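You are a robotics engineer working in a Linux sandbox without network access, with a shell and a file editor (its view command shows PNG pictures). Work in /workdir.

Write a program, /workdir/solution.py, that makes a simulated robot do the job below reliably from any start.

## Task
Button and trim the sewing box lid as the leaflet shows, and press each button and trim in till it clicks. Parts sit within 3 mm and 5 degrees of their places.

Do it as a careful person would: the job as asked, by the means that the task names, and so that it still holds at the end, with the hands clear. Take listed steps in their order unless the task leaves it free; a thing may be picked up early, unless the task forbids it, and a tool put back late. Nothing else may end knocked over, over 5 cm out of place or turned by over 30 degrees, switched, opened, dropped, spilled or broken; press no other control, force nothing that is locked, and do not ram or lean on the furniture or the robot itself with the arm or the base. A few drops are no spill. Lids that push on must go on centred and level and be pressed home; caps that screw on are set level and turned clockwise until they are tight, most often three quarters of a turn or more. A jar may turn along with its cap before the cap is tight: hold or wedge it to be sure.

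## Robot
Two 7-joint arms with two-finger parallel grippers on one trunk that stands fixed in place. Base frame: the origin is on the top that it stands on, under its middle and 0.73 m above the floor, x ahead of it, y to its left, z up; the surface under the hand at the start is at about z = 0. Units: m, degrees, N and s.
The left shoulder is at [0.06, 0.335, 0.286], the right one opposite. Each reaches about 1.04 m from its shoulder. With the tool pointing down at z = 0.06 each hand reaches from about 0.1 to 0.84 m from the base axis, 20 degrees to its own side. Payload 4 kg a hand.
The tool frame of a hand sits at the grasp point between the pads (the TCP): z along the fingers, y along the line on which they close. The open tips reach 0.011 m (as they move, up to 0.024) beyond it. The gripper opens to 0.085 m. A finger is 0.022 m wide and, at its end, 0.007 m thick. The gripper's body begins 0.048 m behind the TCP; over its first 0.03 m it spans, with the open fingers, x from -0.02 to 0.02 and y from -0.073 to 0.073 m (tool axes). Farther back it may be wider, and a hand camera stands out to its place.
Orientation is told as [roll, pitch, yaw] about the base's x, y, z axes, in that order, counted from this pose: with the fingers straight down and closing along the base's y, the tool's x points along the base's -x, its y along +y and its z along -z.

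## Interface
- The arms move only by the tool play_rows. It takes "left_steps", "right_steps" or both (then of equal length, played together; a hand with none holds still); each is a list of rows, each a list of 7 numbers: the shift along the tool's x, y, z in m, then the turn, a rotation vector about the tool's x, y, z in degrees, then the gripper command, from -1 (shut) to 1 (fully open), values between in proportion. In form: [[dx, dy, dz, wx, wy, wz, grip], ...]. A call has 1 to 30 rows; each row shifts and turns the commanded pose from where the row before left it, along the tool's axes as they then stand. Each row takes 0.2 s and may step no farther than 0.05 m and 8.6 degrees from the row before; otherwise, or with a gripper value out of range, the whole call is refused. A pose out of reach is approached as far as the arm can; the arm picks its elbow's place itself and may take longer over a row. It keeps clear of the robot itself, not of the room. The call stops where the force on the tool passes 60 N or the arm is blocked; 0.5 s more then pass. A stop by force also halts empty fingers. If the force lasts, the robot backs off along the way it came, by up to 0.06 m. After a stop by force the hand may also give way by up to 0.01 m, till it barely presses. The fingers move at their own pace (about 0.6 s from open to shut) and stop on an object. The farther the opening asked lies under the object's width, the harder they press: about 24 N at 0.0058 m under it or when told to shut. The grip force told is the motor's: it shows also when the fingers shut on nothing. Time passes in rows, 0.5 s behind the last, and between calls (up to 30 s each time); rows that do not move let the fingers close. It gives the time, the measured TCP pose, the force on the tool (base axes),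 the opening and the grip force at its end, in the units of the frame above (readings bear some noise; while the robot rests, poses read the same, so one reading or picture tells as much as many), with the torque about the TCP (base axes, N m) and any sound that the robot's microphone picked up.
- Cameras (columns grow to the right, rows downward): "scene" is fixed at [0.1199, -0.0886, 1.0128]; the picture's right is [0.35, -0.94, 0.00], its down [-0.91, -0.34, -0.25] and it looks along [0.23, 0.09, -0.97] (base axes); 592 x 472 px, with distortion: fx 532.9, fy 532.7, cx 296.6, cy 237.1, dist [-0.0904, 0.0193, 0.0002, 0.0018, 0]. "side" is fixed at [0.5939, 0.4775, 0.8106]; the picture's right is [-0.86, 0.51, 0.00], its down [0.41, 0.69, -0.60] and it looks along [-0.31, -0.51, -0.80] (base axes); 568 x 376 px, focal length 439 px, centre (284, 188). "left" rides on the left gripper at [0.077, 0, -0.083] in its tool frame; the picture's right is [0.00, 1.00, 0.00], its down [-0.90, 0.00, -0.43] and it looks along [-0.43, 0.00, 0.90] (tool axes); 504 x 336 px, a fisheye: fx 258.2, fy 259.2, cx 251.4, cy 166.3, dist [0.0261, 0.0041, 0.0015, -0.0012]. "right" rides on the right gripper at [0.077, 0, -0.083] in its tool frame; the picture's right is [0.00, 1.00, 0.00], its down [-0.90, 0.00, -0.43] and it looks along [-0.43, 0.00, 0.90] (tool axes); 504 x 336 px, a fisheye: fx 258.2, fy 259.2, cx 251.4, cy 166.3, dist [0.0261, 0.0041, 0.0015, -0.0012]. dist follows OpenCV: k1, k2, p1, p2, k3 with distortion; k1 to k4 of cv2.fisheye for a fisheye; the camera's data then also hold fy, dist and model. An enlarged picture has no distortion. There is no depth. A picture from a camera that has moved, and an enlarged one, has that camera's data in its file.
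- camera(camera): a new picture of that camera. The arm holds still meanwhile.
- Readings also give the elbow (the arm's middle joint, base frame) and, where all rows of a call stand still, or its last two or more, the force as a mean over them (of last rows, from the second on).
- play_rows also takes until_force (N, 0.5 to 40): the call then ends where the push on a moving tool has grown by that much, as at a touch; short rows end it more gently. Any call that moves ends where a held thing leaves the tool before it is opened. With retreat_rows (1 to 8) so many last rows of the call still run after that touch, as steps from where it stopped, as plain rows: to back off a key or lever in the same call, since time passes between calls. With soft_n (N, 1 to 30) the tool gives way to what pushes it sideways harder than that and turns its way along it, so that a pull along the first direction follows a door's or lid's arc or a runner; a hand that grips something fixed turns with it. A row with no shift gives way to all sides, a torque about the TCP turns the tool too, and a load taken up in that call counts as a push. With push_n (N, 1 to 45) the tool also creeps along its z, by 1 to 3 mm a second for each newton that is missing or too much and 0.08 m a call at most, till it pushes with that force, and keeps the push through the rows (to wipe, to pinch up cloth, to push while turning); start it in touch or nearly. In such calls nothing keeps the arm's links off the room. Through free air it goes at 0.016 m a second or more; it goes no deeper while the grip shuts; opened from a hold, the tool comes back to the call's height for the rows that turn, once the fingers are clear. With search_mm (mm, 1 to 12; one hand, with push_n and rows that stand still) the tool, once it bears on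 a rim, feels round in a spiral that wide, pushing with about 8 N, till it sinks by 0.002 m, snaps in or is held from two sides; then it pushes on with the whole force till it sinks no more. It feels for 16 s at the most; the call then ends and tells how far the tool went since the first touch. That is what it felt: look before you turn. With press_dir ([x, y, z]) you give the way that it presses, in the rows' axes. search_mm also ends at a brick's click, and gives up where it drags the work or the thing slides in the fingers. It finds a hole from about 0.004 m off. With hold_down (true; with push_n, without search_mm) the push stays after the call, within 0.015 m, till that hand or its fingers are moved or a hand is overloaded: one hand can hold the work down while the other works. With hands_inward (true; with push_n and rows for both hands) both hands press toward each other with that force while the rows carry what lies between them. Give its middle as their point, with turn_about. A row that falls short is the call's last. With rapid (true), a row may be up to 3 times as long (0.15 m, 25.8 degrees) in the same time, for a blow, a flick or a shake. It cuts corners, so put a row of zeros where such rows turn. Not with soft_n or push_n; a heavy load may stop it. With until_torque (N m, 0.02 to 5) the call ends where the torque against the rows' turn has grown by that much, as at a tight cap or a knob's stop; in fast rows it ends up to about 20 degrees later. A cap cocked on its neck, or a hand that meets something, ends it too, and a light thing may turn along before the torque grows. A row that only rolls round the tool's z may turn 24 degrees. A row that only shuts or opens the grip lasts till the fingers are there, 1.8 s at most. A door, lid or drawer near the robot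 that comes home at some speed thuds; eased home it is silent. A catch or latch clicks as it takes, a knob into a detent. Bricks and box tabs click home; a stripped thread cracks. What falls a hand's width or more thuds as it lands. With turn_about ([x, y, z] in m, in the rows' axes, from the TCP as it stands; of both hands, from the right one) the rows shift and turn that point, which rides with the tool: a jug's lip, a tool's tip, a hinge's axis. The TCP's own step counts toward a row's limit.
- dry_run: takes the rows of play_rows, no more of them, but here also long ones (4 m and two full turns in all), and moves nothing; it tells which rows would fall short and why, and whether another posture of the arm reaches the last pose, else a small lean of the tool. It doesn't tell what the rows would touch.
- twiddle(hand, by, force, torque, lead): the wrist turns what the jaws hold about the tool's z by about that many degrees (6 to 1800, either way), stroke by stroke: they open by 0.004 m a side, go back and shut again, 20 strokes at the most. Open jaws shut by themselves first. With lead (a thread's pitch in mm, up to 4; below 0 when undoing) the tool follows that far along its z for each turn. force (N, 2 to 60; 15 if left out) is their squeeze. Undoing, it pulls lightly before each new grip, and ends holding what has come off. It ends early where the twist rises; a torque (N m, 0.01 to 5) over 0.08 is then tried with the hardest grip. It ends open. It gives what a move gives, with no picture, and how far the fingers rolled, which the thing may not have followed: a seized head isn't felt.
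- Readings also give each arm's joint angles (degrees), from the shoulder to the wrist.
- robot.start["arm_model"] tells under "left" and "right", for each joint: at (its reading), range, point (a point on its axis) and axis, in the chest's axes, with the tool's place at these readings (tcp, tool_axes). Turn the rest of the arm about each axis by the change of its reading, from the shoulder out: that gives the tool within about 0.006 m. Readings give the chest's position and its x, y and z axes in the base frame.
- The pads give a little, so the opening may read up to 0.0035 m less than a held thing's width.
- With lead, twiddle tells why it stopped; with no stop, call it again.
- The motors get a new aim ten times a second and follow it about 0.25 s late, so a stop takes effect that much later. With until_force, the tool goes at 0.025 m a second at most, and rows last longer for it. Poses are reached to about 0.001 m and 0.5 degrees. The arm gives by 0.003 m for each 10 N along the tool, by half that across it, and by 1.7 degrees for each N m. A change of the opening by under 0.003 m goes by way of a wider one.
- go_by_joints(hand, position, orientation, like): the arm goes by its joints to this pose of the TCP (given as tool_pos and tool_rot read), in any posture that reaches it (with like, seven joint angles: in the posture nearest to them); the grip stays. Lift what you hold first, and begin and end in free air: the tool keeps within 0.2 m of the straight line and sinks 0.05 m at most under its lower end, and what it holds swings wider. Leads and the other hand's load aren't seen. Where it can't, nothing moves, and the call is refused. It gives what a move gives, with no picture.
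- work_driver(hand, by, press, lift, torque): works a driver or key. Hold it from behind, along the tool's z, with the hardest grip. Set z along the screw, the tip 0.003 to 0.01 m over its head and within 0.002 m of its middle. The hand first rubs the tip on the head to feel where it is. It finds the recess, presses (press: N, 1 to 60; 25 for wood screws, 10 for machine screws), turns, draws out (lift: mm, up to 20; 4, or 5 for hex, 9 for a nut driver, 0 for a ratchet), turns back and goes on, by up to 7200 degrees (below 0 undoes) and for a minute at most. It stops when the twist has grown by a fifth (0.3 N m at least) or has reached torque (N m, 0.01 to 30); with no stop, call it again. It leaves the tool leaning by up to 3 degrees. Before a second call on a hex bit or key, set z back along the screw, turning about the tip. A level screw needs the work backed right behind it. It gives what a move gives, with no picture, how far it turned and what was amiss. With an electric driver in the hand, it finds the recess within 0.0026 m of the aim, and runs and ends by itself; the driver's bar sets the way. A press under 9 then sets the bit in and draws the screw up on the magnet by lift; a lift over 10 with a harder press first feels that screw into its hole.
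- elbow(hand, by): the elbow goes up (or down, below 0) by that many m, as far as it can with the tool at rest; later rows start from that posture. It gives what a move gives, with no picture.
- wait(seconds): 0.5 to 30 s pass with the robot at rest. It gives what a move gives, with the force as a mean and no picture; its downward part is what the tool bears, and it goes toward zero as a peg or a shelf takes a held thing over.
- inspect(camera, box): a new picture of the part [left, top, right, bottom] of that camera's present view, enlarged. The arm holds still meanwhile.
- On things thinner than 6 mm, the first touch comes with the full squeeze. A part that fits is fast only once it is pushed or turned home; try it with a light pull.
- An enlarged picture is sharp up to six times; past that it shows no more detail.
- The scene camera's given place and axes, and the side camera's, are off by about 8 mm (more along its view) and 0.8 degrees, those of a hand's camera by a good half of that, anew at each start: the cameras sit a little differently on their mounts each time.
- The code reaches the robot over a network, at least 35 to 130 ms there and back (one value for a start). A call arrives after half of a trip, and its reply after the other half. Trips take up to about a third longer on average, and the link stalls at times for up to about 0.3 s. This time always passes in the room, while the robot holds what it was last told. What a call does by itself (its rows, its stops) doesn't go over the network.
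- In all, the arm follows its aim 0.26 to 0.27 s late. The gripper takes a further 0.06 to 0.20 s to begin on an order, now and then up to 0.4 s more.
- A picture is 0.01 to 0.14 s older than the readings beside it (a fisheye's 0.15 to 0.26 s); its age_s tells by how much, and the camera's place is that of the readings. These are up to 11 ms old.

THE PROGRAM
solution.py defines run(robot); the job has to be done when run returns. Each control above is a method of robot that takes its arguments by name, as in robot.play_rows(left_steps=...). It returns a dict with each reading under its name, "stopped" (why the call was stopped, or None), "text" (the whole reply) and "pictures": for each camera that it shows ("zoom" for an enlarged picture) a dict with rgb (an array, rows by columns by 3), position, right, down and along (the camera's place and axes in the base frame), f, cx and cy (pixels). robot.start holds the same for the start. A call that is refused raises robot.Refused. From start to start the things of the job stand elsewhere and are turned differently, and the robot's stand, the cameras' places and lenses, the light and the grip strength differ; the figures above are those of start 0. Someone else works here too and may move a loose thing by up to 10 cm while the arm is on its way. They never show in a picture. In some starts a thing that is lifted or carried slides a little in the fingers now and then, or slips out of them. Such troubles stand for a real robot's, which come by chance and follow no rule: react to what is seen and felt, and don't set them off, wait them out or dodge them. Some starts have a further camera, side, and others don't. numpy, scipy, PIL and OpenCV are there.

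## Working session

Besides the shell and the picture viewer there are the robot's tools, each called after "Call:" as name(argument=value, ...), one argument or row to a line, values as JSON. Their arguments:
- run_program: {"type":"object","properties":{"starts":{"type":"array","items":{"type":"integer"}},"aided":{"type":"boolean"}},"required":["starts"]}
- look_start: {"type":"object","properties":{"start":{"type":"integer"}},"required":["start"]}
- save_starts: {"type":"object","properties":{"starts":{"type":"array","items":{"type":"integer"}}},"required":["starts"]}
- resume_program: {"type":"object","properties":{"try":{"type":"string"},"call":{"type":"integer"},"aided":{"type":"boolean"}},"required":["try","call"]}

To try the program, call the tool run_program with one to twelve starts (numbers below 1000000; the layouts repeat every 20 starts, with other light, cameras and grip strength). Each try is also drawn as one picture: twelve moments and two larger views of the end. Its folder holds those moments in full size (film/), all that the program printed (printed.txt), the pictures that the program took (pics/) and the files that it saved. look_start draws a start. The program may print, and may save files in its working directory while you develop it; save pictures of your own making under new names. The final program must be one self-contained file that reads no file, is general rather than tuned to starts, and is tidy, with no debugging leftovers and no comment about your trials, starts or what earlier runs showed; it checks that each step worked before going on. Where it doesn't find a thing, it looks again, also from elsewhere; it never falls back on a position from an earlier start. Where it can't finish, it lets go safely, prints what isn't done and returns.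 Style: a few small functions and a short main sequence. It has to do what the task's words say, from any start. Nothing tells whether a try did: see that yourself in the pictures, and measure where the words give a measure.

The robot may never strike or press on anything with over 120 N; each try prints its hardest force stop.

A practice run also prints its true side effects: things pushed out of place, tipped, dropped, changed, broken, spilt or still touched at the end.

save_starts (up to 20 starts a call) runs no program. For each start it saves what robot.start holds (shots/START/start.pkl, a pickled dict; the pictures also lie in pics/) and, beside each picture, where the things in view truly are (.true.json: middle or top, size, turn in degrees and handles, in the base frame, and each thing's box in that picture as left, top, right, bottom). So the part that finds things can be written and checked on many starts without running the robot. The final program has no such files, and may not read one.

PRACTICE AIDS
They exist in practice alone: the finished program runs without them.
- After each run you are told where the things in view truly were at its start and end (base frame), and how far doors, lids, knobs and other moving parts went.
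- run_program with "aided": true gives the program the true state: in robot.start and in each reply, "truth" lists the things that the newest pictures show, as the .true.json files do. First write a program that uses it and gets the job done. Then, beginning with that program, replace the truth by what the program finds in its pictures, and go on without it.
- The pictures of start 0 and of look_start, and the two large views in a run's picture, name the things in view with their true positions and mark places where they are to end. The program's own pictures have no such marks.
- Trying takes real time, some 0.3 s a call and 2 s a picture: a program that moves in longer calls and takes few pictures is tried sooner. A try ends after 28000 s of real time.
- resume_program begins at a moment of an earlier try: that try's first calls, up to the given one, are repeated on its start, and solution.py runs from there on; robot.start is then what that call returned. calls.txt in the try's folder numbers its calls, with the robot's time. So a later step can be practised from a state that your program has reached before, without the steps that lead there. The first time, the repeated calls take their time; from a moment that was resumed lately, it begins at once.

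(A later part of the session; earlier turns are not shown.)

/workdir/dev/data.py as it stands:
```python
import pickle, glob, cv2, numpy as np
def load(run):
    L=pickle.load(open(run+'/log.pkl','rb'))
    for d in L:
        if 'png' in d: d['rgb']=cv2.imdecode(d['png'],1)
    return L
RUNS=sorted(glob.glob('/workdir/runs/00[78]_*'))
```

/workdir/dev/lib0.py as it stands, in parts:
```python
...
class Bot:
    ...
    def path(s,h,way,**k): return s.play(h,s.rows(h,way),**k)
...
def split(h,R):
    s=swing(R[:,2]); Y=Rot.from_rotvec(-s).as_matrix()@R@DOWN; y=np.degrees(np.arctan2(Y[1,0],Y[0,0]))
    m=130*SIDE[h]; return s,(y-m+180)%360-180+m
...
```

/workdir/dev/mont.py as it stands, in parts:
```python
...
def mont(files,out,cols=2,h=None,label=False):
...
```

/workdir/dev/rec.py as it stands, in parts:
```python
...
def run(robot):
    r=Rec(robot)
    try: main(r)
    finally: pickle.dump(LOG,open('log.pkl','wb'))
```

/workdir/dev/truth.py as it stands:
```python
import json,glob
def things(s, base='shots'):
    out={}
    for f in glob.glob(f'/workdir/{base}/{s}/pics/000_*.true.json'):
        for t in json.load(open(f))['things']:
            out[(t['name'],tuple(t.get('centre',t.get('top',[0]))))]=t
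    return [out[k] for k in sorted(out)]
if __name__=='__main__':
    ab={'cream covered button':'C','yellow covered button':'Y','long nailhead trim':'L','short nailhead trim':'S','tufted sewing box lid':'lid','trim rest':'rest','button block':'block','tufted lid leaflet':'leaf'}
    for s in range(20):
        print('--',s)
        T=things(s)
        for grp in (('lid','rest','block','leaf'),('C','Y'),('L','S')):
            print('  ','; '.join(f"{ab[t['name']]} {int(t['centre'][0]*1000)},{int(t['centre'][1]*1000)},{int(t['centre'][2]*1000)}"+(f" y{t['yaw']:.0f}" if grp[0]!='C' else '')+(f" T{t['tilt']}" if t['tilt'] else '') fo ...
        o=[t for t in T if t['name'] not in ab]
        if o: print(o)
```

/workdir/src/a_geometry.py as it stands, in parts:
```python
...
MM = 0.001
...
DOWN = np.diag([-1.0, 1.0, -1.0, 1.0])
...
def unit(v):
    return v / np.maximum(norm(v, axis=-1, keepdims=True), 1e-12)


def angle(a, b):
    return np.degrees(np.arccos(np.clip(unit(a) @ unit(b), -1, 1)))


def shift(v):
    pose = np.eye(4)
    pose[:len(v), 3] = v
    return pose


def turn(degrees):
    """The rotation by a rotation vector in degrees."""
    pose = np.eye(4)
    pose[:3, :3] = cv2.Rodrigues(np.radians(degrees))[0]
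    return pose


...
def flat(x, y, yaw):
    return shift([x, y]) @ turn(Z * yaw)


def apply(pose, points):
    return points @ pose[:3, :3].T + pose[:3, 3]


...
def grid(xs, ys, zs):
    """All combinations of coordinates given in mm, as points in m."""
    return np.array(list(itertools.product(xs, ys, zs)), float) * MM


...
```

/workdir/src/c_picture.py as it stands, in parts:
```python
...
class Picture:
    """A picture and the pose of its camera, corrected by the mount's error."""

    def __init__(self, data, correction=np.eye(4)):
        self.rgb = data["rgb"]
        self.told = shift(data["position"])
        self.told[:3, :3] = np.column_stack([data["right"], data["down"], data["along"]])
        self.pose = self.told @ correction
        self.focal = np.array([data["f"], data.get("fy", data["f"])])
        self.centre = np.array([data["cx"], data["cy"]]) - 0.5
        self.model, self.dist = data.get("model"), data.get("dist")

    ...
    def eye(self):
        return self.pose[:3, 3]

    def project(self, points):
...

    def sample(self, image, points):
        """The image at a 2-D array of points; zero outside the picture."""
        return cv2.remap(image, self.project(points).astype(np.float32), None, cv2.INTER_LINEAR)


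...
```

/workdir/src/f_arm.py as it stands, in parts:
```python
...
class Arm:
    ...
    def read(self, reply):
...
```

View /workdir/dev/a.png

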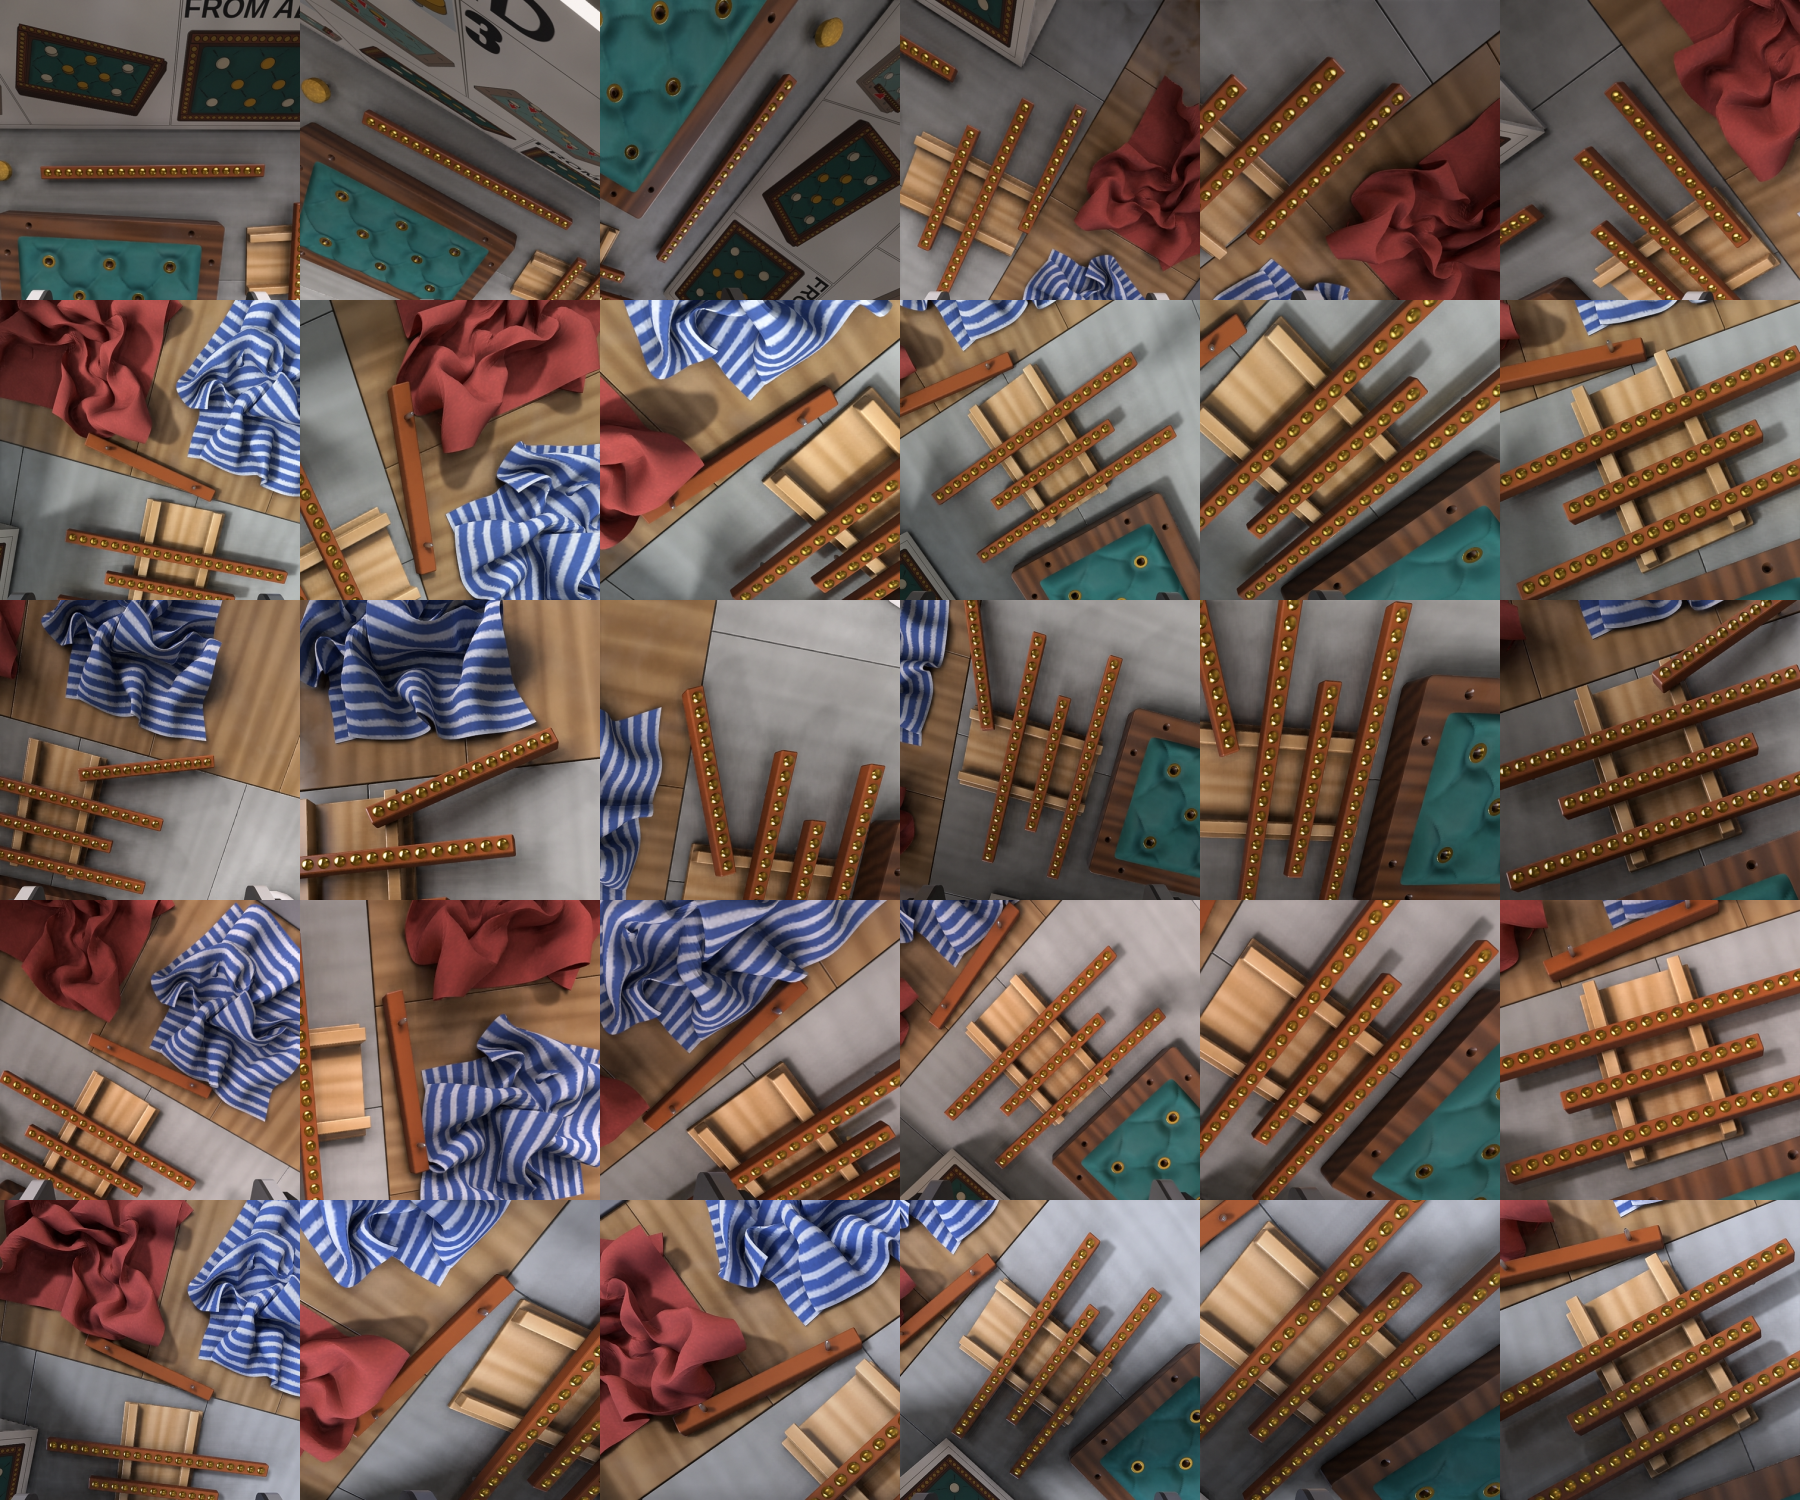

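View /workdir/dev/b.png

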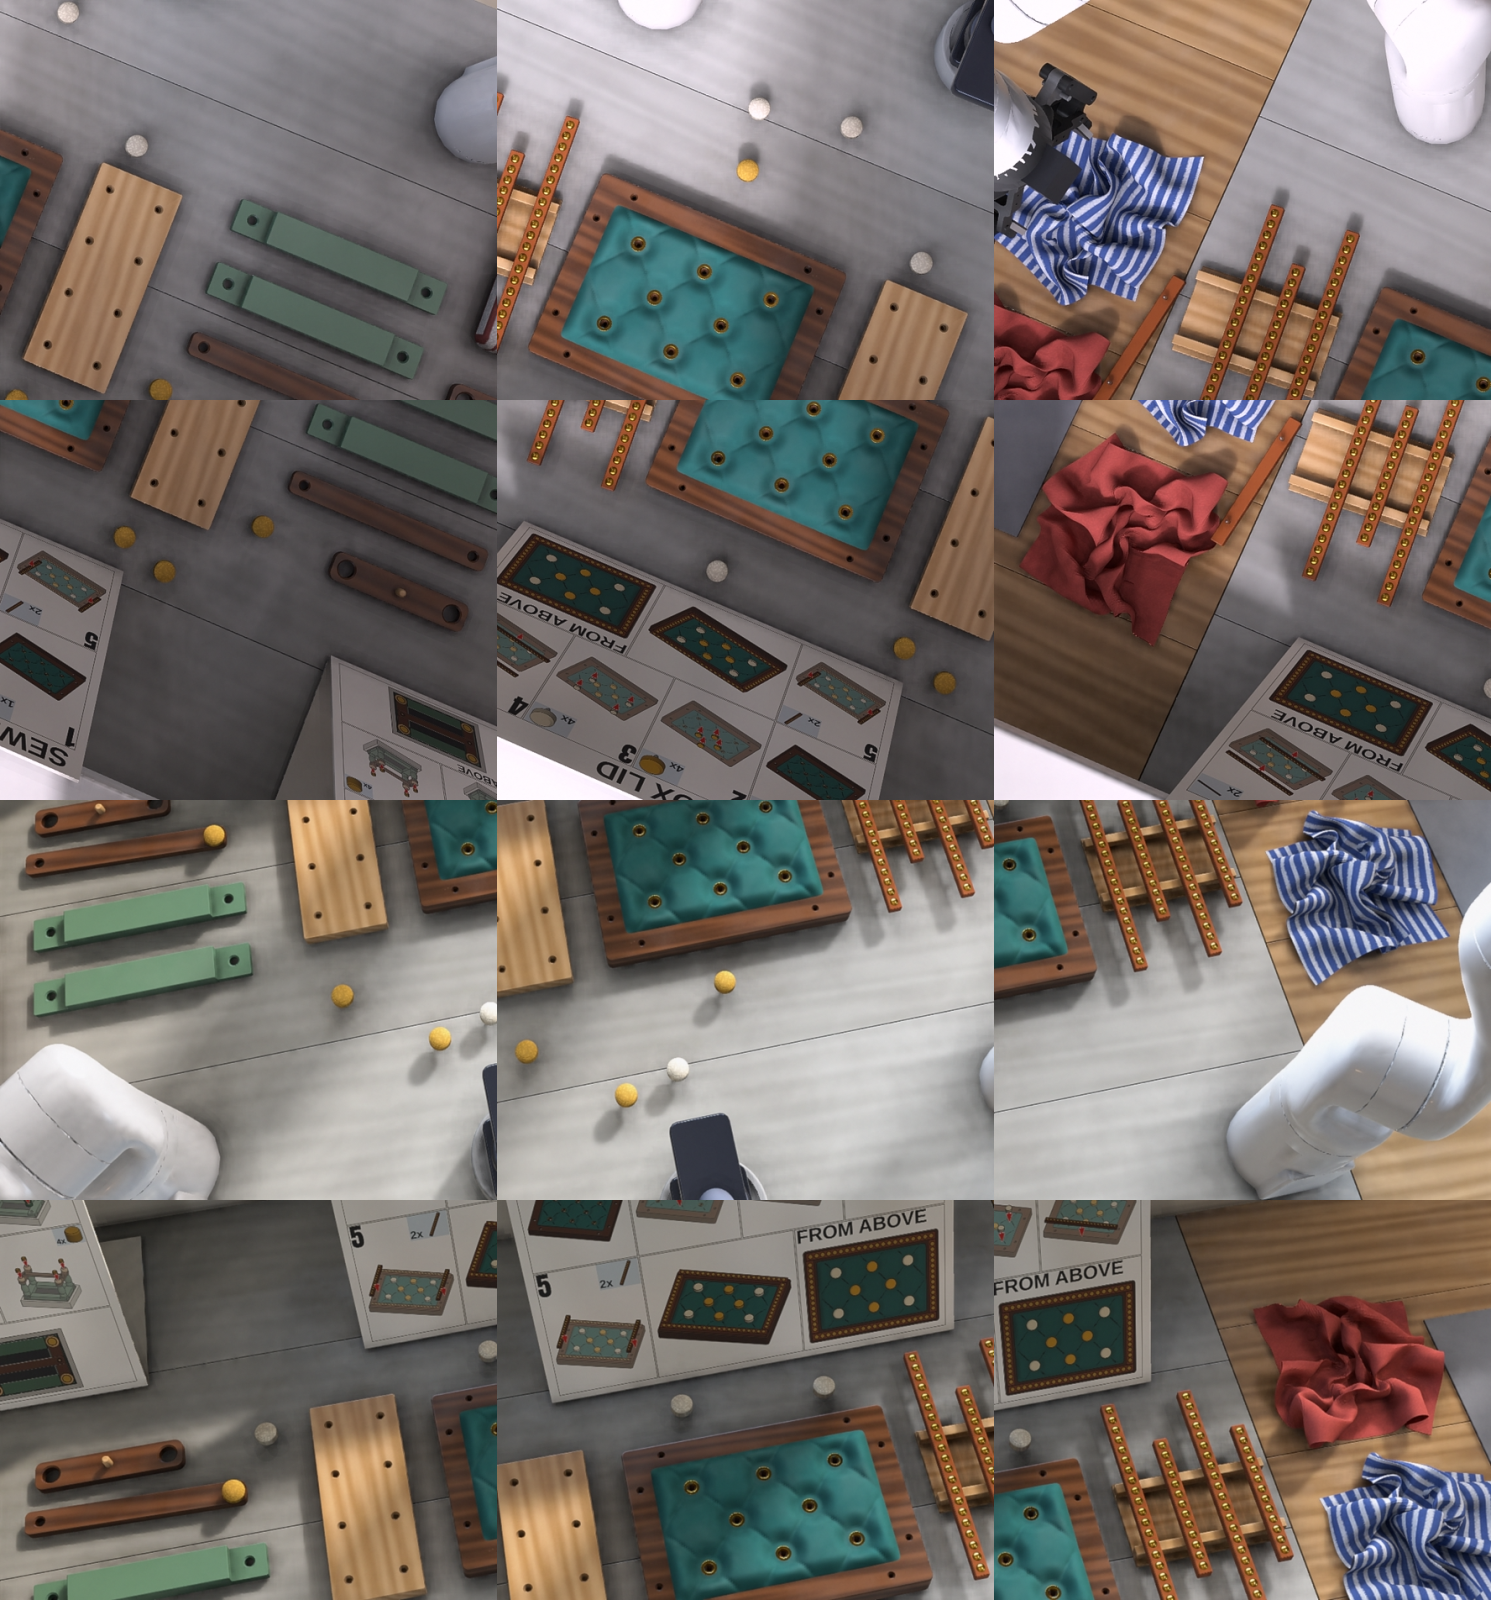

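```bash
cd /workdir; cat > dev/env.py <<'E'
import sys, glob; sys.path.insert(0,'/workdir/dev')
for _f in sorted(glob.glob('/workdir/src/*.py')): exec(compile(open(_f).read(),_f,'exec'))
from data import *; from mont import mont
import truth as TR
np.set_printoptions(suppress=True,precision=2,linewidth=200)
def layout(run): return int(run.split('start')[-1])%20
def true_lid(run):
    t=[t for t in TR.things(layout(run)) if 'box lid' in t['name']][0]
    return flat(*t['centre'][:2],t['yaw'])
def bgr(a): return np.ascontiguousarray(a[...,::-1])
E
python3 - <<'E'
exec(open('dev/env.py').read())
ims=[]
H=np.vstack([grid([-70,70],[42],[27.5]),grid([-35],[0],[27.5]),grid([-92,92],[83],[26]),grid([118],[-50],[26])])
for r in (RUNS[1],RUNS[4],RUNS[9]):
    L=[d for d in load(r) if d['tag']=='cal']
    for d in (L[0],L[2],L[-2]):
        p=Picture(d)
        for h in apply(true_lid(r),H):
            g=np.arange(-16,16.01,0.2); P=grid(g,g,[0]).reshape(len(g),len(g),3)+h
            im=p.sample(p.rgb,P).astype(float); ims.append(bgr(np.clip(im*90/im.mean(),0,255).astype(np.uint8)))
mont(ims,'dev/a.png',9,None)
E
```

```text
(no output)
```

View /workdir/dev/a.png

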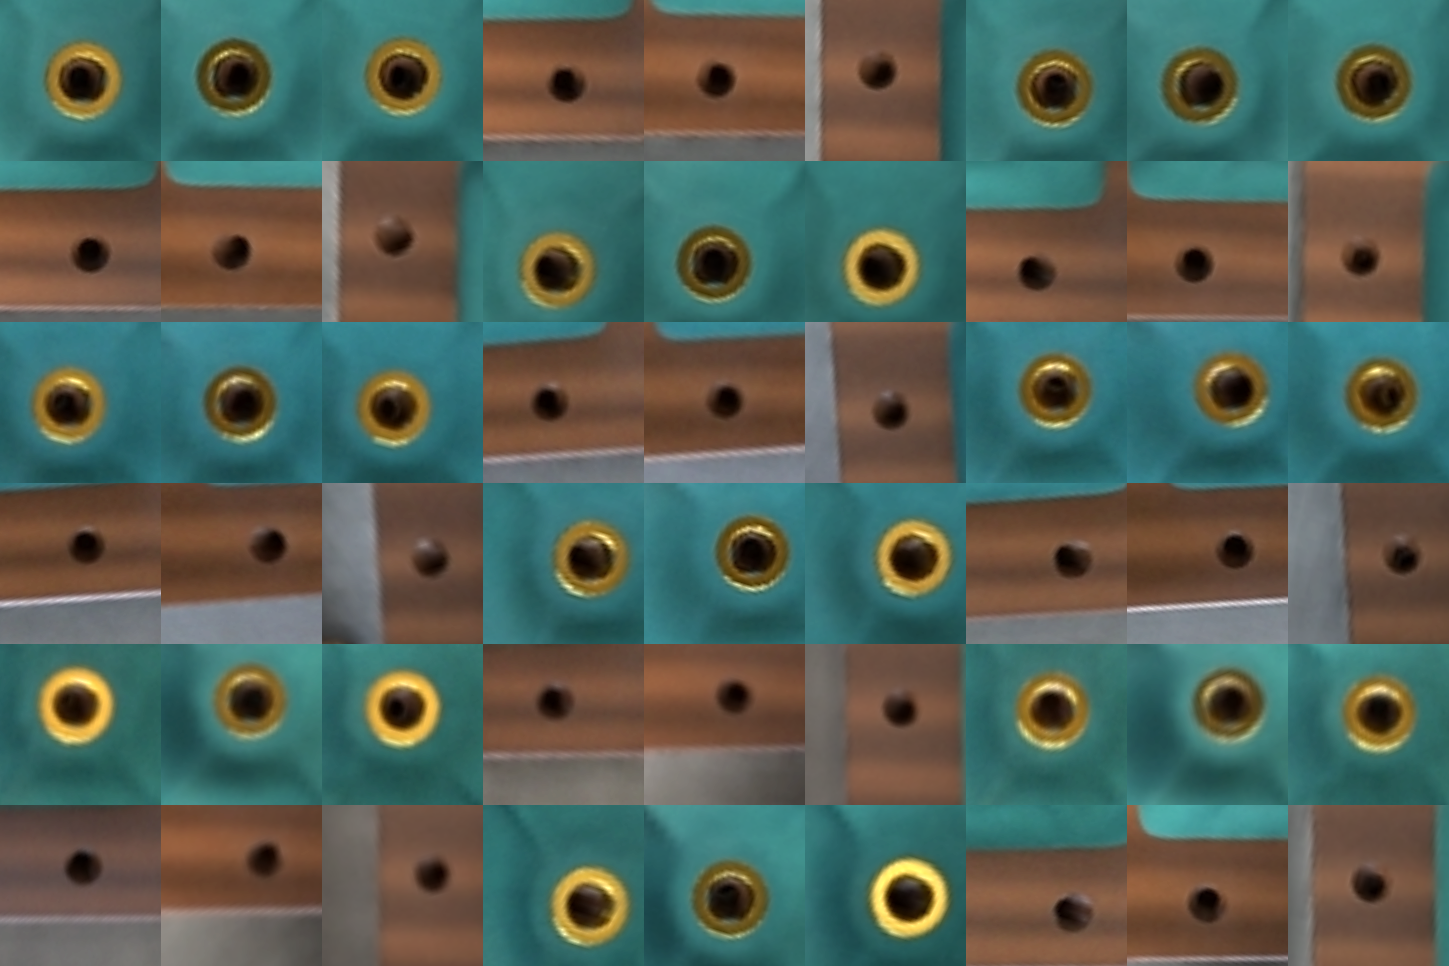

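```bash
cd /workdir; python3 - <<'E'
exec(open('dev/env.py').read())
def tool(st,n):
    p=shift(st[n+'_tool_pos']); p[:3,:3]=Rotation.from_euler('xyz',st[n+'_tool_rot'],degrees=True).as_matrix(); return p@DOWN
for r in RUNS[:8]:
    L=load(r)
    for n in ('left','right'):
        V=[d for d in L if d['cam']==n and d['tag']]
        A=[];b=[]
        for d in V:
            T=tool(d['state'],n); A.append(np.hstack([T[:3,:3],np.eye(3)])); b.append(np.array(d['position'])-T[:3,3])
        A=np.vstack(A);b=np.concatenate(b)
        A0=np.delete(A,2,1); x=np.linalg.lstsq(A0,b+A[:,2]*0.0826,rcond=None)[0]
        print(r[-7:],n,len(V),x*1000,'res',((A0@x-b-A[:,2]*0.0826).reshape(-1,3).std(0)*1000), np.linalg.lstsq(A,b,rcond=None)[0][[2,5]]*1000)
print(d['position'],d['along'],d['state']['right_tool_pos'],d['state']['right_tool_rot'])
E
```

```text
_start0 left 25 [76.93  0.03  0.43  0.54  0.44] res [0.16 0.15 0.16] [-82.53   0.52]
_start0 right 24 [76.79  0.02  0.23  0.26 -0.7 ] res [0.18 0.14 0.15] [-83.26  -1.36]
_start1 left 30 [76.88  0.04 -0.03  0.68  0.47] res [0.13 0.17 0.1 ] [-82.46   0.61]
_start1 right 10 [76.84 -0.03 -0.06  0.35 -0.7 ] res [0.1  0.14 0.13] [-82.88  -0.98]
_start5 left 35 [76.87 -0.03 -0.86 -0.45  0.48] res [0.15 0.16 0.18] [-83.     0.08]
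_start5 right 7 [76.79 -0.04 -0.38 -0.16 -1.31] res [0.13 0.14 0.14] [-83.07  -1.78]
_start7 left 20 [76.83  0.07 -0.34  0.72  0.61] res [0.15 0.16 0.11] [-82.62   0.59]
_start7 right 23 [76.78  0.03 -0.19  0.3  -1.04] res [0.2  0.19 0.15] [-83.03  -1.47]
start23 left 35 [76.77  0.   -0.66 -0.09  0.46] res [0.22 0.12 0.15] [-82.91   0.14]
start23 right 10 [76.83 -0.13 -0.33 -0.01 -0.88] res [0.11 0.11 0.12] [-83.26  -1.54]
start28 left 30 [76.8  -0.04  0.66  0.29  0.42] res [0.16 0.12 0.12] [-83.17  -0.15]
start28 right 11 [76.77  0.02  0.36  0.14 -0.98] res [0.12 0.18 0.14] [-83.07  -1.44]
start29 left 30 [76.82 -0.09  0.55  0.17  0.47] res [0.15 0.12 0.16] [-83.04   0.03]
start29 right 10 [76.85 -0.08  0.3   0.09 -0.66] res [0.13 0.11 0.13] [-82.97  -1.03]
start30 left 30 [76.85 -0.03  0.79  0.3   0.46] res [0.14 0.17 0.15] [-82.54   0.53]
start30 right 10 [76.83 -0.06  0.41  0.2  -1.35] res [0.26 0.17 0.13] [-83.13  -1.88]
[ 0.36 -0.22  0.29] [-0.01 -0.15 -0.99] [0.3656, -0.2101, 0.1839] [-2.7, 34.1, 69.4]
```

```bash
cd /workdir
python3 - <<'E'
import re
s=open('src/c_picture.py').read()
s=s.replace('''    def sample(self, image, points):
        """The image at a 2-D array of points; zero outside the picture."""
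        return cv2.remap(image, self.project(points).astype(np.float32), None, cv2.INTER_LINEAR)
''','''
class Patch:
    """A square of a picture, redrawn true to scale in the xy plane of a pose.

    light is its log brightness; red and yellow are the log ratios R/G and G/B.
    """

    def __init__(self, picture, pose, reach, step):
        self.eye, self.pose, self.step, self.middle = picture.eye, pose, step, round(reach / step)
        columns, rows = np.meshgrid(*[np.arange(2 * self.middle + 1)] * 2)
        self.points = self.place(np.dstack([columns, rows]))
        pixels = picture.project(self.points).astype(np.float32)
        self.seen = ((pixels > 0) & (pixels + 1 < picture.rgb.shape[1::-1])).all(-1)
        rgb = cv2.remap(picture.rgb.astype(np.float32), pixels, None, cv2.INTER_LINEAR, None, cv2.BORDER_REPLICATE)
        r, g, b = cv2.split(np.log(cv2.GaussianBlur(rgb, (0, 0), 1) + 3))
        self.light, self.red, self.yellow = (r + g) / 2, r - g - picture.grey[0], g - b - picture.grey[1]

    def place(self, pixels):
        return ((pixels - self.middle) * self.step) @ self.pose[:3, :2].T + self.pose[:3, 3]

    def pixels(self, points):
        eye, points = apply(inv(self.pose), self.eye), apply(inv(self.pose), points)
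        return (eye + (points - eye) * eye[2] / (eye[2] - points[..., 2:]))[..., :2] / self.step + self.middle

    def edges(self):
        """Complex numbers: up to 1 in size on any clear edge, at twice the angle of its normal."""
        slopes = [weight * (cv2.Sobel(channel, cv2.CV_32F, 1, 0) + 1j * cv2.Sobel(channel, cv2.CV_32F, 0, 1))
                  for weight, channel in ((1, self.light), (4, self.red), (4, self.yellow))]
        strongest = ndimage.maximum_filter(sum(abs(s) ** 2 for s in slopes), 5)
        return sum(s ** 2 for s in slopes) / (strongest + 0.04) * self.seen

    def roundness(self, radius):
        """For each pixel, the share of a circle about it that lies on an edge."""
        ticks = np.arange(-int(radius / self.step) - 3, int(radius / self.step) + 4)
        spokes = ticks + 1j * ticks[:, None]
        ring = np.exp(-(abs(spokes) - radius / self.step) ** 2 + 2j * np.angle(spokes))
        edges = self.edges() / abs(ring).sum()
        return cv2.filter2D(edges.real, -1, ring.real) + cv2.filter2D(edges.imag, -1, ring.imag)

    def peak(self, image):
        weights = np.maximum(image - 0.7 * image.max(), 0) + 1e-12
        return np.tensordot(weights, self.points) / weights.sum()

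    def rectangles(self, mask):
        """Pose, length, width and filled share of the rectangle round each region."""
        for contour in cv2.findContours(np.uint8(mask & self.seen), cv2.RETR_EXTERNAL, cv2.CHAIN_APPROX_SIMPLE)[0]:
            middle, (a, b), yaw = cv2.minAreaRect(contour)
            if min(a, b) > 3:
                pose = shift(self.place(np.array(middle))) @ turn(Z * (yaw + 90 * (b > a)))
                yield pose, max(a, b) * self.step, min(a, b) * self.step, cv2.contourArea(contour) / (a * b)
''')
s=s.replace('''    def __init__(self, data, correction=np.eye(4)):
        self.rgb = data["rgb"]''','''    def __init__(self, data, correction=np.eye(4), grey=(0, 0)):
        self.rgb, self.grey = data["rgb"], grey''')
open('src/c_picture.py','w').write(s)
E
cat > dev/t_cal.py <<'E'
exec(open('dev/env.py').read())
import time
def tool(st,n):
    p=shift(st[n+'_tool_pos']); p[:3,:3]=Rotation.from_euler('xyz',st[n+'_tool_rot'],degrees=True).as_matrix(); return p@DOWN
H=np.vstack([grid([-70,0,70],[-42,42],[27.5]),grid([-35,35],[0],[27.5]),grid([-92,92],[-83,83],[26]),grid([-118,118],[-50,50],[26])])
RAD=[7.5*MM]*8+[3.6*MM]*8
def coarse(p,guess,reach=0.3):
    P=Patch(p,shift([*guess[:2],0.03]),reach,1.5*MM)
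    c=[(abs(a-.21)+abs(b-.14),pose,a,b,f) for pose,a,b,f in P.rectangles(P.red<-0.35)]
    return min(c,key=lambda x:x[0])
OBS={}
for r in RUNS:
    L=load(r); TL=true_lid(r)
    for n in ('left','right'):
        obs=[]; info=[]; sc=[]
        for d in L:
            if d['tag']=='cal' and d['cam']==n:
                p=Picture(d); e,pose,a,b,f=coarse(p,TL[:2,3]); pose[2,3]=0
                if pose[:3,0]@TL[:3,0]<0: pose=pose@turn(Z*180)
                info.append(f'{a*1e3:.0f}x{b*1e3:.0f}')
                for k,h in enumerate(apply(pose,H)):
                    P=Patch(p,shift(h),RAD[k]+8*MM,0.3*MM); s=P.roundness(RAD[k]); sc.append(s.max())
                    if s.max()>0.3: obs.append((p.told,tool(d['state'],n),k,unit(apply(inv(p.told),P.peak(s))),s.max()))
        sc=np.array(sc).reshape(-1,16)
        print(r[-7:],n,*info,np.percentile(sc[:,:8],[0,50]),np.percentile(sc[:,8:],[0,10,50]))
        OBS[r,n]=obs
pickle.dump(OBS,open('dev/obs.pkl','wb'))
E
time python3 dev/t_cal.py
```

```text
_start0 left 213x141 215x143 213x141 215x143 213x141 [0.49 0.69] [0.28 0.32 0.36]
_start0 right 202x134 200x133 202x134 200x133 202x134 [0.54 0.68] [0.27 0.32 0.37]
_start1 left 209x139 207x138 208x138 208x138 209x139 [0.55 0.7 ] [0.32 0.35 0.41]
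_start1 right 210x140 208x140 210x139 208x139 [0.54 0.72] [0.29 0.35 0.4 ]
_start5 left 208x138 207x138 208x136 207x138 207x138 [0.55 0.89] [0.27 0.3  0.38]
_start5 right 202x135 202x134 201x134 202x134 [0.55 0.87] [0.29 0.34 0.39]
_start7 left 206x136 204x135 204x136 205x135 204x135 [0.52 0.86] [0.32 0.35 0.41]
_start7 right 206x136 206x136 204x136 204x135 204x136 [0.51 0.81] [0.33 0.38 0.44]
start23 left 206x137 205x137 207x138 206x137 205x136 [0.53 0.68] [0.3  0.34 0.41]
start23 right 204x136 203x135 202x134 204x135 [0.6  0.75] [0.31 0.35 0.43]
start28 left 210x140 210x140 210x139 209x140 210x140 [0.44 0.8 ] [0.29 0.33 0.37]
start28 right 202x133 201x134 202x135 201x134 204x135 [0.51 0.77] [0.32 0.34 0.39]
start29 left 210x141 213x141 212x141 213x141 212x140 [0.49 0.76] [0.39 0.44 0.5 ]
start29 right 204x135 202x134 201x132 204x135 [0.55 0.78] [0.3  0.34 0.41]
start30 left 210x140 209x140 210x139 209x140 212x140 [0.55 0.63] [0.27 0.32 0.36]
start30 right 204x135 203x134 201x133 204x135 [0.49 0.59] [0.32 0.33 0.36]
start32 left 204x135 202x135 205x136 206x135 202x135 [0.51 0.8 ] [0.35 0.39 0.46]
start32 right 207x138 206x136 205x136 208x138 [0.46 0.75] [0.31 0.35 0.41]
start33 left 211x139 212x141 212x140 212x141 212x140 [0.51 0.75] [0.28 0.34 0.41]
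start33 right 203x134 201x133 202x133 201x132 202x133 [0.62 0.79] [0.31 0.33 0.41]
start34 left 206x135 202x134 206x135 204x135 204x134 [0.57 0.71] [0.35 0.37 0.42]
start34 right 202x134 200x132 201x133 199x132 202x134 [0.54 0.73] [0.31 0.36 0.43]
start36 left 209x139 209x139 209x140 209x139 208x139 [0.48 0.74] [0.31 0.34 0.42]
start36 right 209x139 208x139 208x139 208x139 209x139 [0.47 0.78] [0.29 0.36 0.43]
start38 left 210x140 211x140 212x141 212x141 211x140 [0.46 0.76] [0.27 0.34 0.39]
start38 right 207x138 206x137 205x137 207x138 [0.48 0.8 ] [0.32 0.36 0.42]
start39 left 208x138 207x138 207x138 207x138 208x140 [0.66 0.76] [0.31 0.33 0.37]
start39 right 208x138 207x138 207x138 208x138 [0.65 0.8 ] [0.29 0.32 0.38]
real	0m11.137s
user	0m11.262s
sys	0m0.207s
```

```bash
cd /workdir; cat > dev/t_cal2.py <<'E'
exec(open('dev/env.py').read())
OBS=pickle.load(open('dev/obs.pkl','rb'))
H0=np.vstack([grid([-70,0,70],[-42,42],[27.5]),grid([-35,35],[0],[27.5]),grid([-92,92],[-83,83],[26]),grid([-118,118],[-50,50],[26])])
def fit(obs,TL,mode,H,freez=False,wf=0.5):
    told=np.array([o[0] for o in obs]); tool=np.array([o[1] for o in obs]); k=np.array([o[2] for o in obs]); ray=np.array([o[3] for o in obs])
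    if mode: 
        told=told.copy(); told[:,:3,3]=tool[:,:3,3]+(told@inv(inv(tool[0])@told[0]))[:,:3,:3]@np.array([.0768,0,-.083])
    def res(x,full=False):
        cam=told@(shift(x[:3]*MM)@turn(x[3:6])); lid=flat(x[6]*MM,x[7]*MM,0)@TL@turn(Z*x[8]); P=apply(lid,H[k])+Z*x[9]*MM*freez
        d=np.einsum('nij,nj->ni',cam[:,:3,:3],ray); e=cam[:,:3,3]
        r=((e+d*((P-e)[:,2:]/d[:,2:])-P)@lid[:3,:3])[:,:2]/MM
        return r if full else np.r_[(r*np.where(k<8,1,wf)[:,None]).ravel(),x[9]*1e-4]
    s=least_squares(res,np.zeros(10),loss='soft_l1',f_scale=0.3)
    return s.x,res(s.x,True),k
R=[];K=[];D=[]
for r in RUNS:
    TL=true_lid(r); row=[]
    for mode in (0,1):
        for n in ('left','right'):
            x,e,k=fit(OBS[r,n],TL,mode,H0,True); row+=[*x[6:10]]
            if mode==0: R.append(e);K.append(k)
    D.append(row); print(r[-7:],np.array(row))
D=np.array(D); print(D.mean(0),D.std(0),sep='\n'); print('L-R told',(D[:,:2]-D[:,4:6]).std(0),'read',(D[:,8:10]-D[:,12:14]).std(0))
R=np.vstack(R);K=np.concatenate(K)
for k in range(16): print(H0[k]*1000,R[K==k].mean(0),R[K==k].std(0),np.abs(R[K==k]).max().round(1))
E
python3 dev/t_cal2.py
```

```text
_start0 [ 0.26  1.16 -0.03 -2.58  0.58  1.08  0.18 -0.81 -0.01  0.51  0.19 -1.89  0.32  0.55  0.28 -0.18]
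_start1 [ 0.29  1.01 -0.02 -0.26  0.23  0.62  0.09 -0.92  0.21  0.24 -0.12 -1.88  0.32  0.33  0.1   0.75]
_start5 [-1.64 -0.04 -0.03  0.33 -1.13  0.12 -0.05  0.55 -0.52  0.36 -0.01  1.25 -0.54  0.3   0.05  1.12]
_start7 [-0.48  0.76  0.08  0.92 -0.41  0.43  0.11 -1.77 -0.11  0.13  0.04  0.43 -0.06  0.    0.05 -0.22]
start23 [-0.57  0.3  -0.31 -0.87 -0.08  0.48 -0.02 -1.88 -0.03  0.36 -0.42 -1.85  0.14  0.39  0.01  1.11]
start28 [ 0.76  0.23 -0.02  0.78  0.5   0.04 -0.08  0.31  0.05  0.16  0.08  1.13 -0.04  0.03  0.06  0.32]
start29 [ 0.59  0.48  0.01  1.46  0.17  0.49  0.18 -1.61 -0.05  0.24  0.01  1.21 -0.06  0.29  0.09 -0.13]
start30 [ 0.39  0.6  -0.35 -0.35 -0.21  0.4  -0.26 -2.49 -0.39  0.42 -0.34 -1.66 -0.38  0.21 -0.28  0.98]
start32 [ 0.54 -0.28  0.19  1.67  0.1  -0.07 -0.09 -0.49 -0.1   0.29  0.03  0.39 -0.03  0.12 -0.11  1.79]
start33 [ 0.37 -0.17 -0.33  1.08 -0.09 -0.28 -0.4  -1.27 -0.41 -0.33 -0.38  0.43 -0.43 -0.37 -0.37  0.11]
start34 [ 1.14 -0.05  0.18  1.94  0.54 -0.15  0.06 -0.56  0.51 -0.15  0.26  3.91  0.1  -0.19  0.14 -1.37]
start36 [ 0.11  0.67 -0.34  0.91 -0.08  0.38 -0.41 -1.61 -0.09  0.03 -0.24  1.13 -0.16 -0.02 -0.35  0.17]
start38 [ 0.75 -0.36  0.54  2.31  0.31  0.11  0.53 -0.81  0.22  0.43  0.53  0.45  0.15  0.65  0.64 -0.49]
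start39 [-0.58  0.48  0.09  1.19 -0.56  0.09  0.08 -1.96 -0.03 -0.13  0.07  0.36 -0.08 -0.18  0.11  0.98]
[ 0.14  0.34 -0.02  0.61 -0.01  0.27 -0.01 -1.09 -0.05  0.18 -0.02  0.24 -0.05  0.15  0.03  0.35]
[0.7  0.46 0.24 1.24 0.45 0.34 0.24 0.84 0.26 0.24 0.25 1.56 0.25 0.28 0.25 0.79]
L-R told [0.37 0.25] read [0.16 0.11]
[-70.  -42.   27.5] [0.01 0.07] [0.12 0.15] 0.5
[-70.   42.   27.5] [0.02 0.1 ] [0.13 0.15] 0.6
[  0.  -42.   27.5] [-0.05  0.07] [0.1  0.15] 0.5
[ 0.  42.  27.5] [0.   0.13] [0.13 0.16] 0.8
[ 70.  -42.   27.5] [0.02 0.04] [0.13 0.16] 0.4
[70.  42.  27.5] [-0.05  0.13] [0.14 0.16] 0.7
[-35.    0.   27.5] [-0.03  0.05] [0.1  0.14] 0.6
[35.   0.  27.5] [-0.03  0.09] [0.11 0.15] 0.7
[-92. -83.  26.] [-0.03 -0.39] [0.26 0.36] 1.5
[-92.  83.  26.] [ 0.02 -0.25] [0.31 0.42] 1.9
[ 92. -83.  26.] [-0.01 -0.39] [0.22 0.37] 1.1
[92. 83. 26.] [ 0.05 -0.41] [0.34 0.45] 1.9
[-118.  -50.   26.] [-0.05 -0.32] [0.23 0.31] 1.0
[-118.   50.   26.] [ 0.05 -0.4 ] [0.43 0.33] 3.1
[118. -50.  26.] [ 1.03 -0.2 ] [2.05 0.42] 7.8
[118.  50.  26.] [ 0.32 -0.48] [1.02 0.62] 6.7
```

```bash
cd /workdir; python3 - <<'E'
s=open('dev/t_cal2.py').read()
s=s.replace("    if mode: \n","    if mode==0: told=tool@(inv(tool[0])@told[0])\n    if mode: \n").replace("print(r[-7:],np.array(row))","pass")
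s=s.replace("for k in range(16): print","for k in (0,3,8,9): print")
exec(s)
E
python3 - <<'E'
exec(open('/workdir/dev/env.py').read())
def mode(rgb):
    r,g,b=cv2.split(np.log(cv2.GaussianBlur(rgb.astype(np.float32),(0,0),1.5)+3))
    c=np.dstack([r-g,g-b]).reshape(-1,2); m=np.zeros(2)
    for w in (0.25,0.15,0.08,0.08): m=np.median(c[norm(c-m,axis=1)<w],0)
    return m
for r in RUNS:
    L=load(r); out=r[-7:]
    for n in ('left','right','scene'):
        V=[d for d in L if d['cam']==n]; m0=mode(V[0]['rgb']); M=np.array([mode(d['rgb'][::2,::2]) for d in V[1:]])-m0
        out+=f' | {m0} {np.nanmin(M,0)} {np.nanmax(M,0)}'
    print(out)
E
```

```text
[ 0.01  0.12  0.01  0.62 -0.02  0.08  0.05  0.69 -0.05  0.18 -0.02  0.24 -0.05  0.15  0.03  0.35]
[0.25 0.18 0.28 1.88 0.23 0.22 0.25 1.65 0.26 0.24 0.25 1.56 0.25 0.28 0.25 0.79]
L-R told [0.18 0.09] read [0.16 0.11]
[-70.  -42.   27.5] [0.01 0.07] [0.12 0.16] 0.5
[ 0.  42.  27.5] [0.   0.13] [0.14 0.18] 0.8
[-92. -83.  26.] [-0.04 -0.39] [0.25 0.38] 1.7
[-92.  83.  26.] [ 0.02 -0.24] [0.32 0.44] 2.0
_start0 | [0.04 0.02] [-0.04 -0.05] [0.15 0.14] | [0.06 0.03] [-0.05 -0.03] [-0.  0.] | [ 0.01 -0.01] [-0.01 -0.01] [0.03 0.01]
_start1 | [-0.02  0.03] [-0.02 -0.03] [0.01 0.01] | [-0.01  0.02] [-0. -0.] [0.01 0.01] | [ 0.04 -0.02] [-0.01 -0.01] [0.01 0.02]
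_start5 | [ 0.01 -0.01] [-0.03 -0.05] [0.02 0.02] | [ 0.01 -0.02] [-0.03 -0.04] [0.01 0.02] | [ 0.02 -0.  ] [-0.02 -0.03] [0.01 0.01]
_start7 | [-0.02 -0.04] [-0.04 -0.05] [-0.02 -0.02] | [-0.   -0.04] [-0.07 -0.18] [-0.03 -0.01] | [-0.02 -0.03] [-0.03 -0.02] [0.02 0.01]
start23 | [0.01 0.03] [-0.06 -0.07] [-0.  0.] | [-0.04 -0.06] [-0.01  0.  ] [0.01 0.01] | [-0.04 -0.01] [-0.04 -0.03] [0.1  0.11]
start28 | [0.03 0.03] [-0.04 -0.04] [-0.01 -0.01] | [0.02 0.01] [-0.03 -0.03] [0.01 0.02] | [-0.  0.] [-0.02 -0.03] [0.01 0.01]
start29 | [0.07 0.02] [-0.06 -0.05] [-0.03 -0.02] | [0.06 0.04] [-0.06 -0.04] [-0.04 -0.02] | [0.03 0.02] [-0.03 -0.03] [0.01 0.01]
start30 | [0.05 0.08] [-0.05 -0.06] [-0.01 -0.01] | [0.08 0.05] [-0.05 -0.04] [-0.03 -0.02] | [0.01 0.04] [-0.02 -0.03] [0.02 0.02]
start32 | [0.04 0.03] [-0.03 -0.03] [-0. -0.] | [0.05 0.04] [-0.01  0.01] [0.   0.01] | [0.02 0.05] [-0.02 -0.02] [0. 0.]
start33 | [-0.    0.04] [-0.04 -0.05] [0.01 0.02] | [0.05 0.05] [-0.01 -0.  ] [0.   0.01] | [0.02 0.03] [-0.01 -0.02] [0.01 0.02]
start34 | [0.07 0.09] [-0.02 -0.05] [0.01 0.01] | [ 0.06 -0.04] [0.01 0.06] [0.03 0.1 ] | [0.01 0.05] [-0.02 -0.05] [0.01 0.01]
start36 | [0.02 0.03] [-0.02 -0.04] [-0.    0.01] | [ 0.01 -0.04] [-0.02 -0.01] [-0.    0.02] | [0.03 0.03] [-0.03 -0.05] [0.   0.02]
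start38 | [0.   0.03] [-0.09 -0.08] [-0.04 -0.03] | [0.02 0.02] [-0.06 -0.05] [-0.04 -0.03] | [-0.01 -0.03] [-0.03 -0.04] [0.07 0.06]
start39 | [-0.06 -0.03] [-0.02 -0.02] [0.01 0.01] | [-0.04 -0.05] [-0.02 -0.02] [-0.02  0.  ] | [-0.12 -0.07] [-0.01 -0.02] [0.06 0.04]
```

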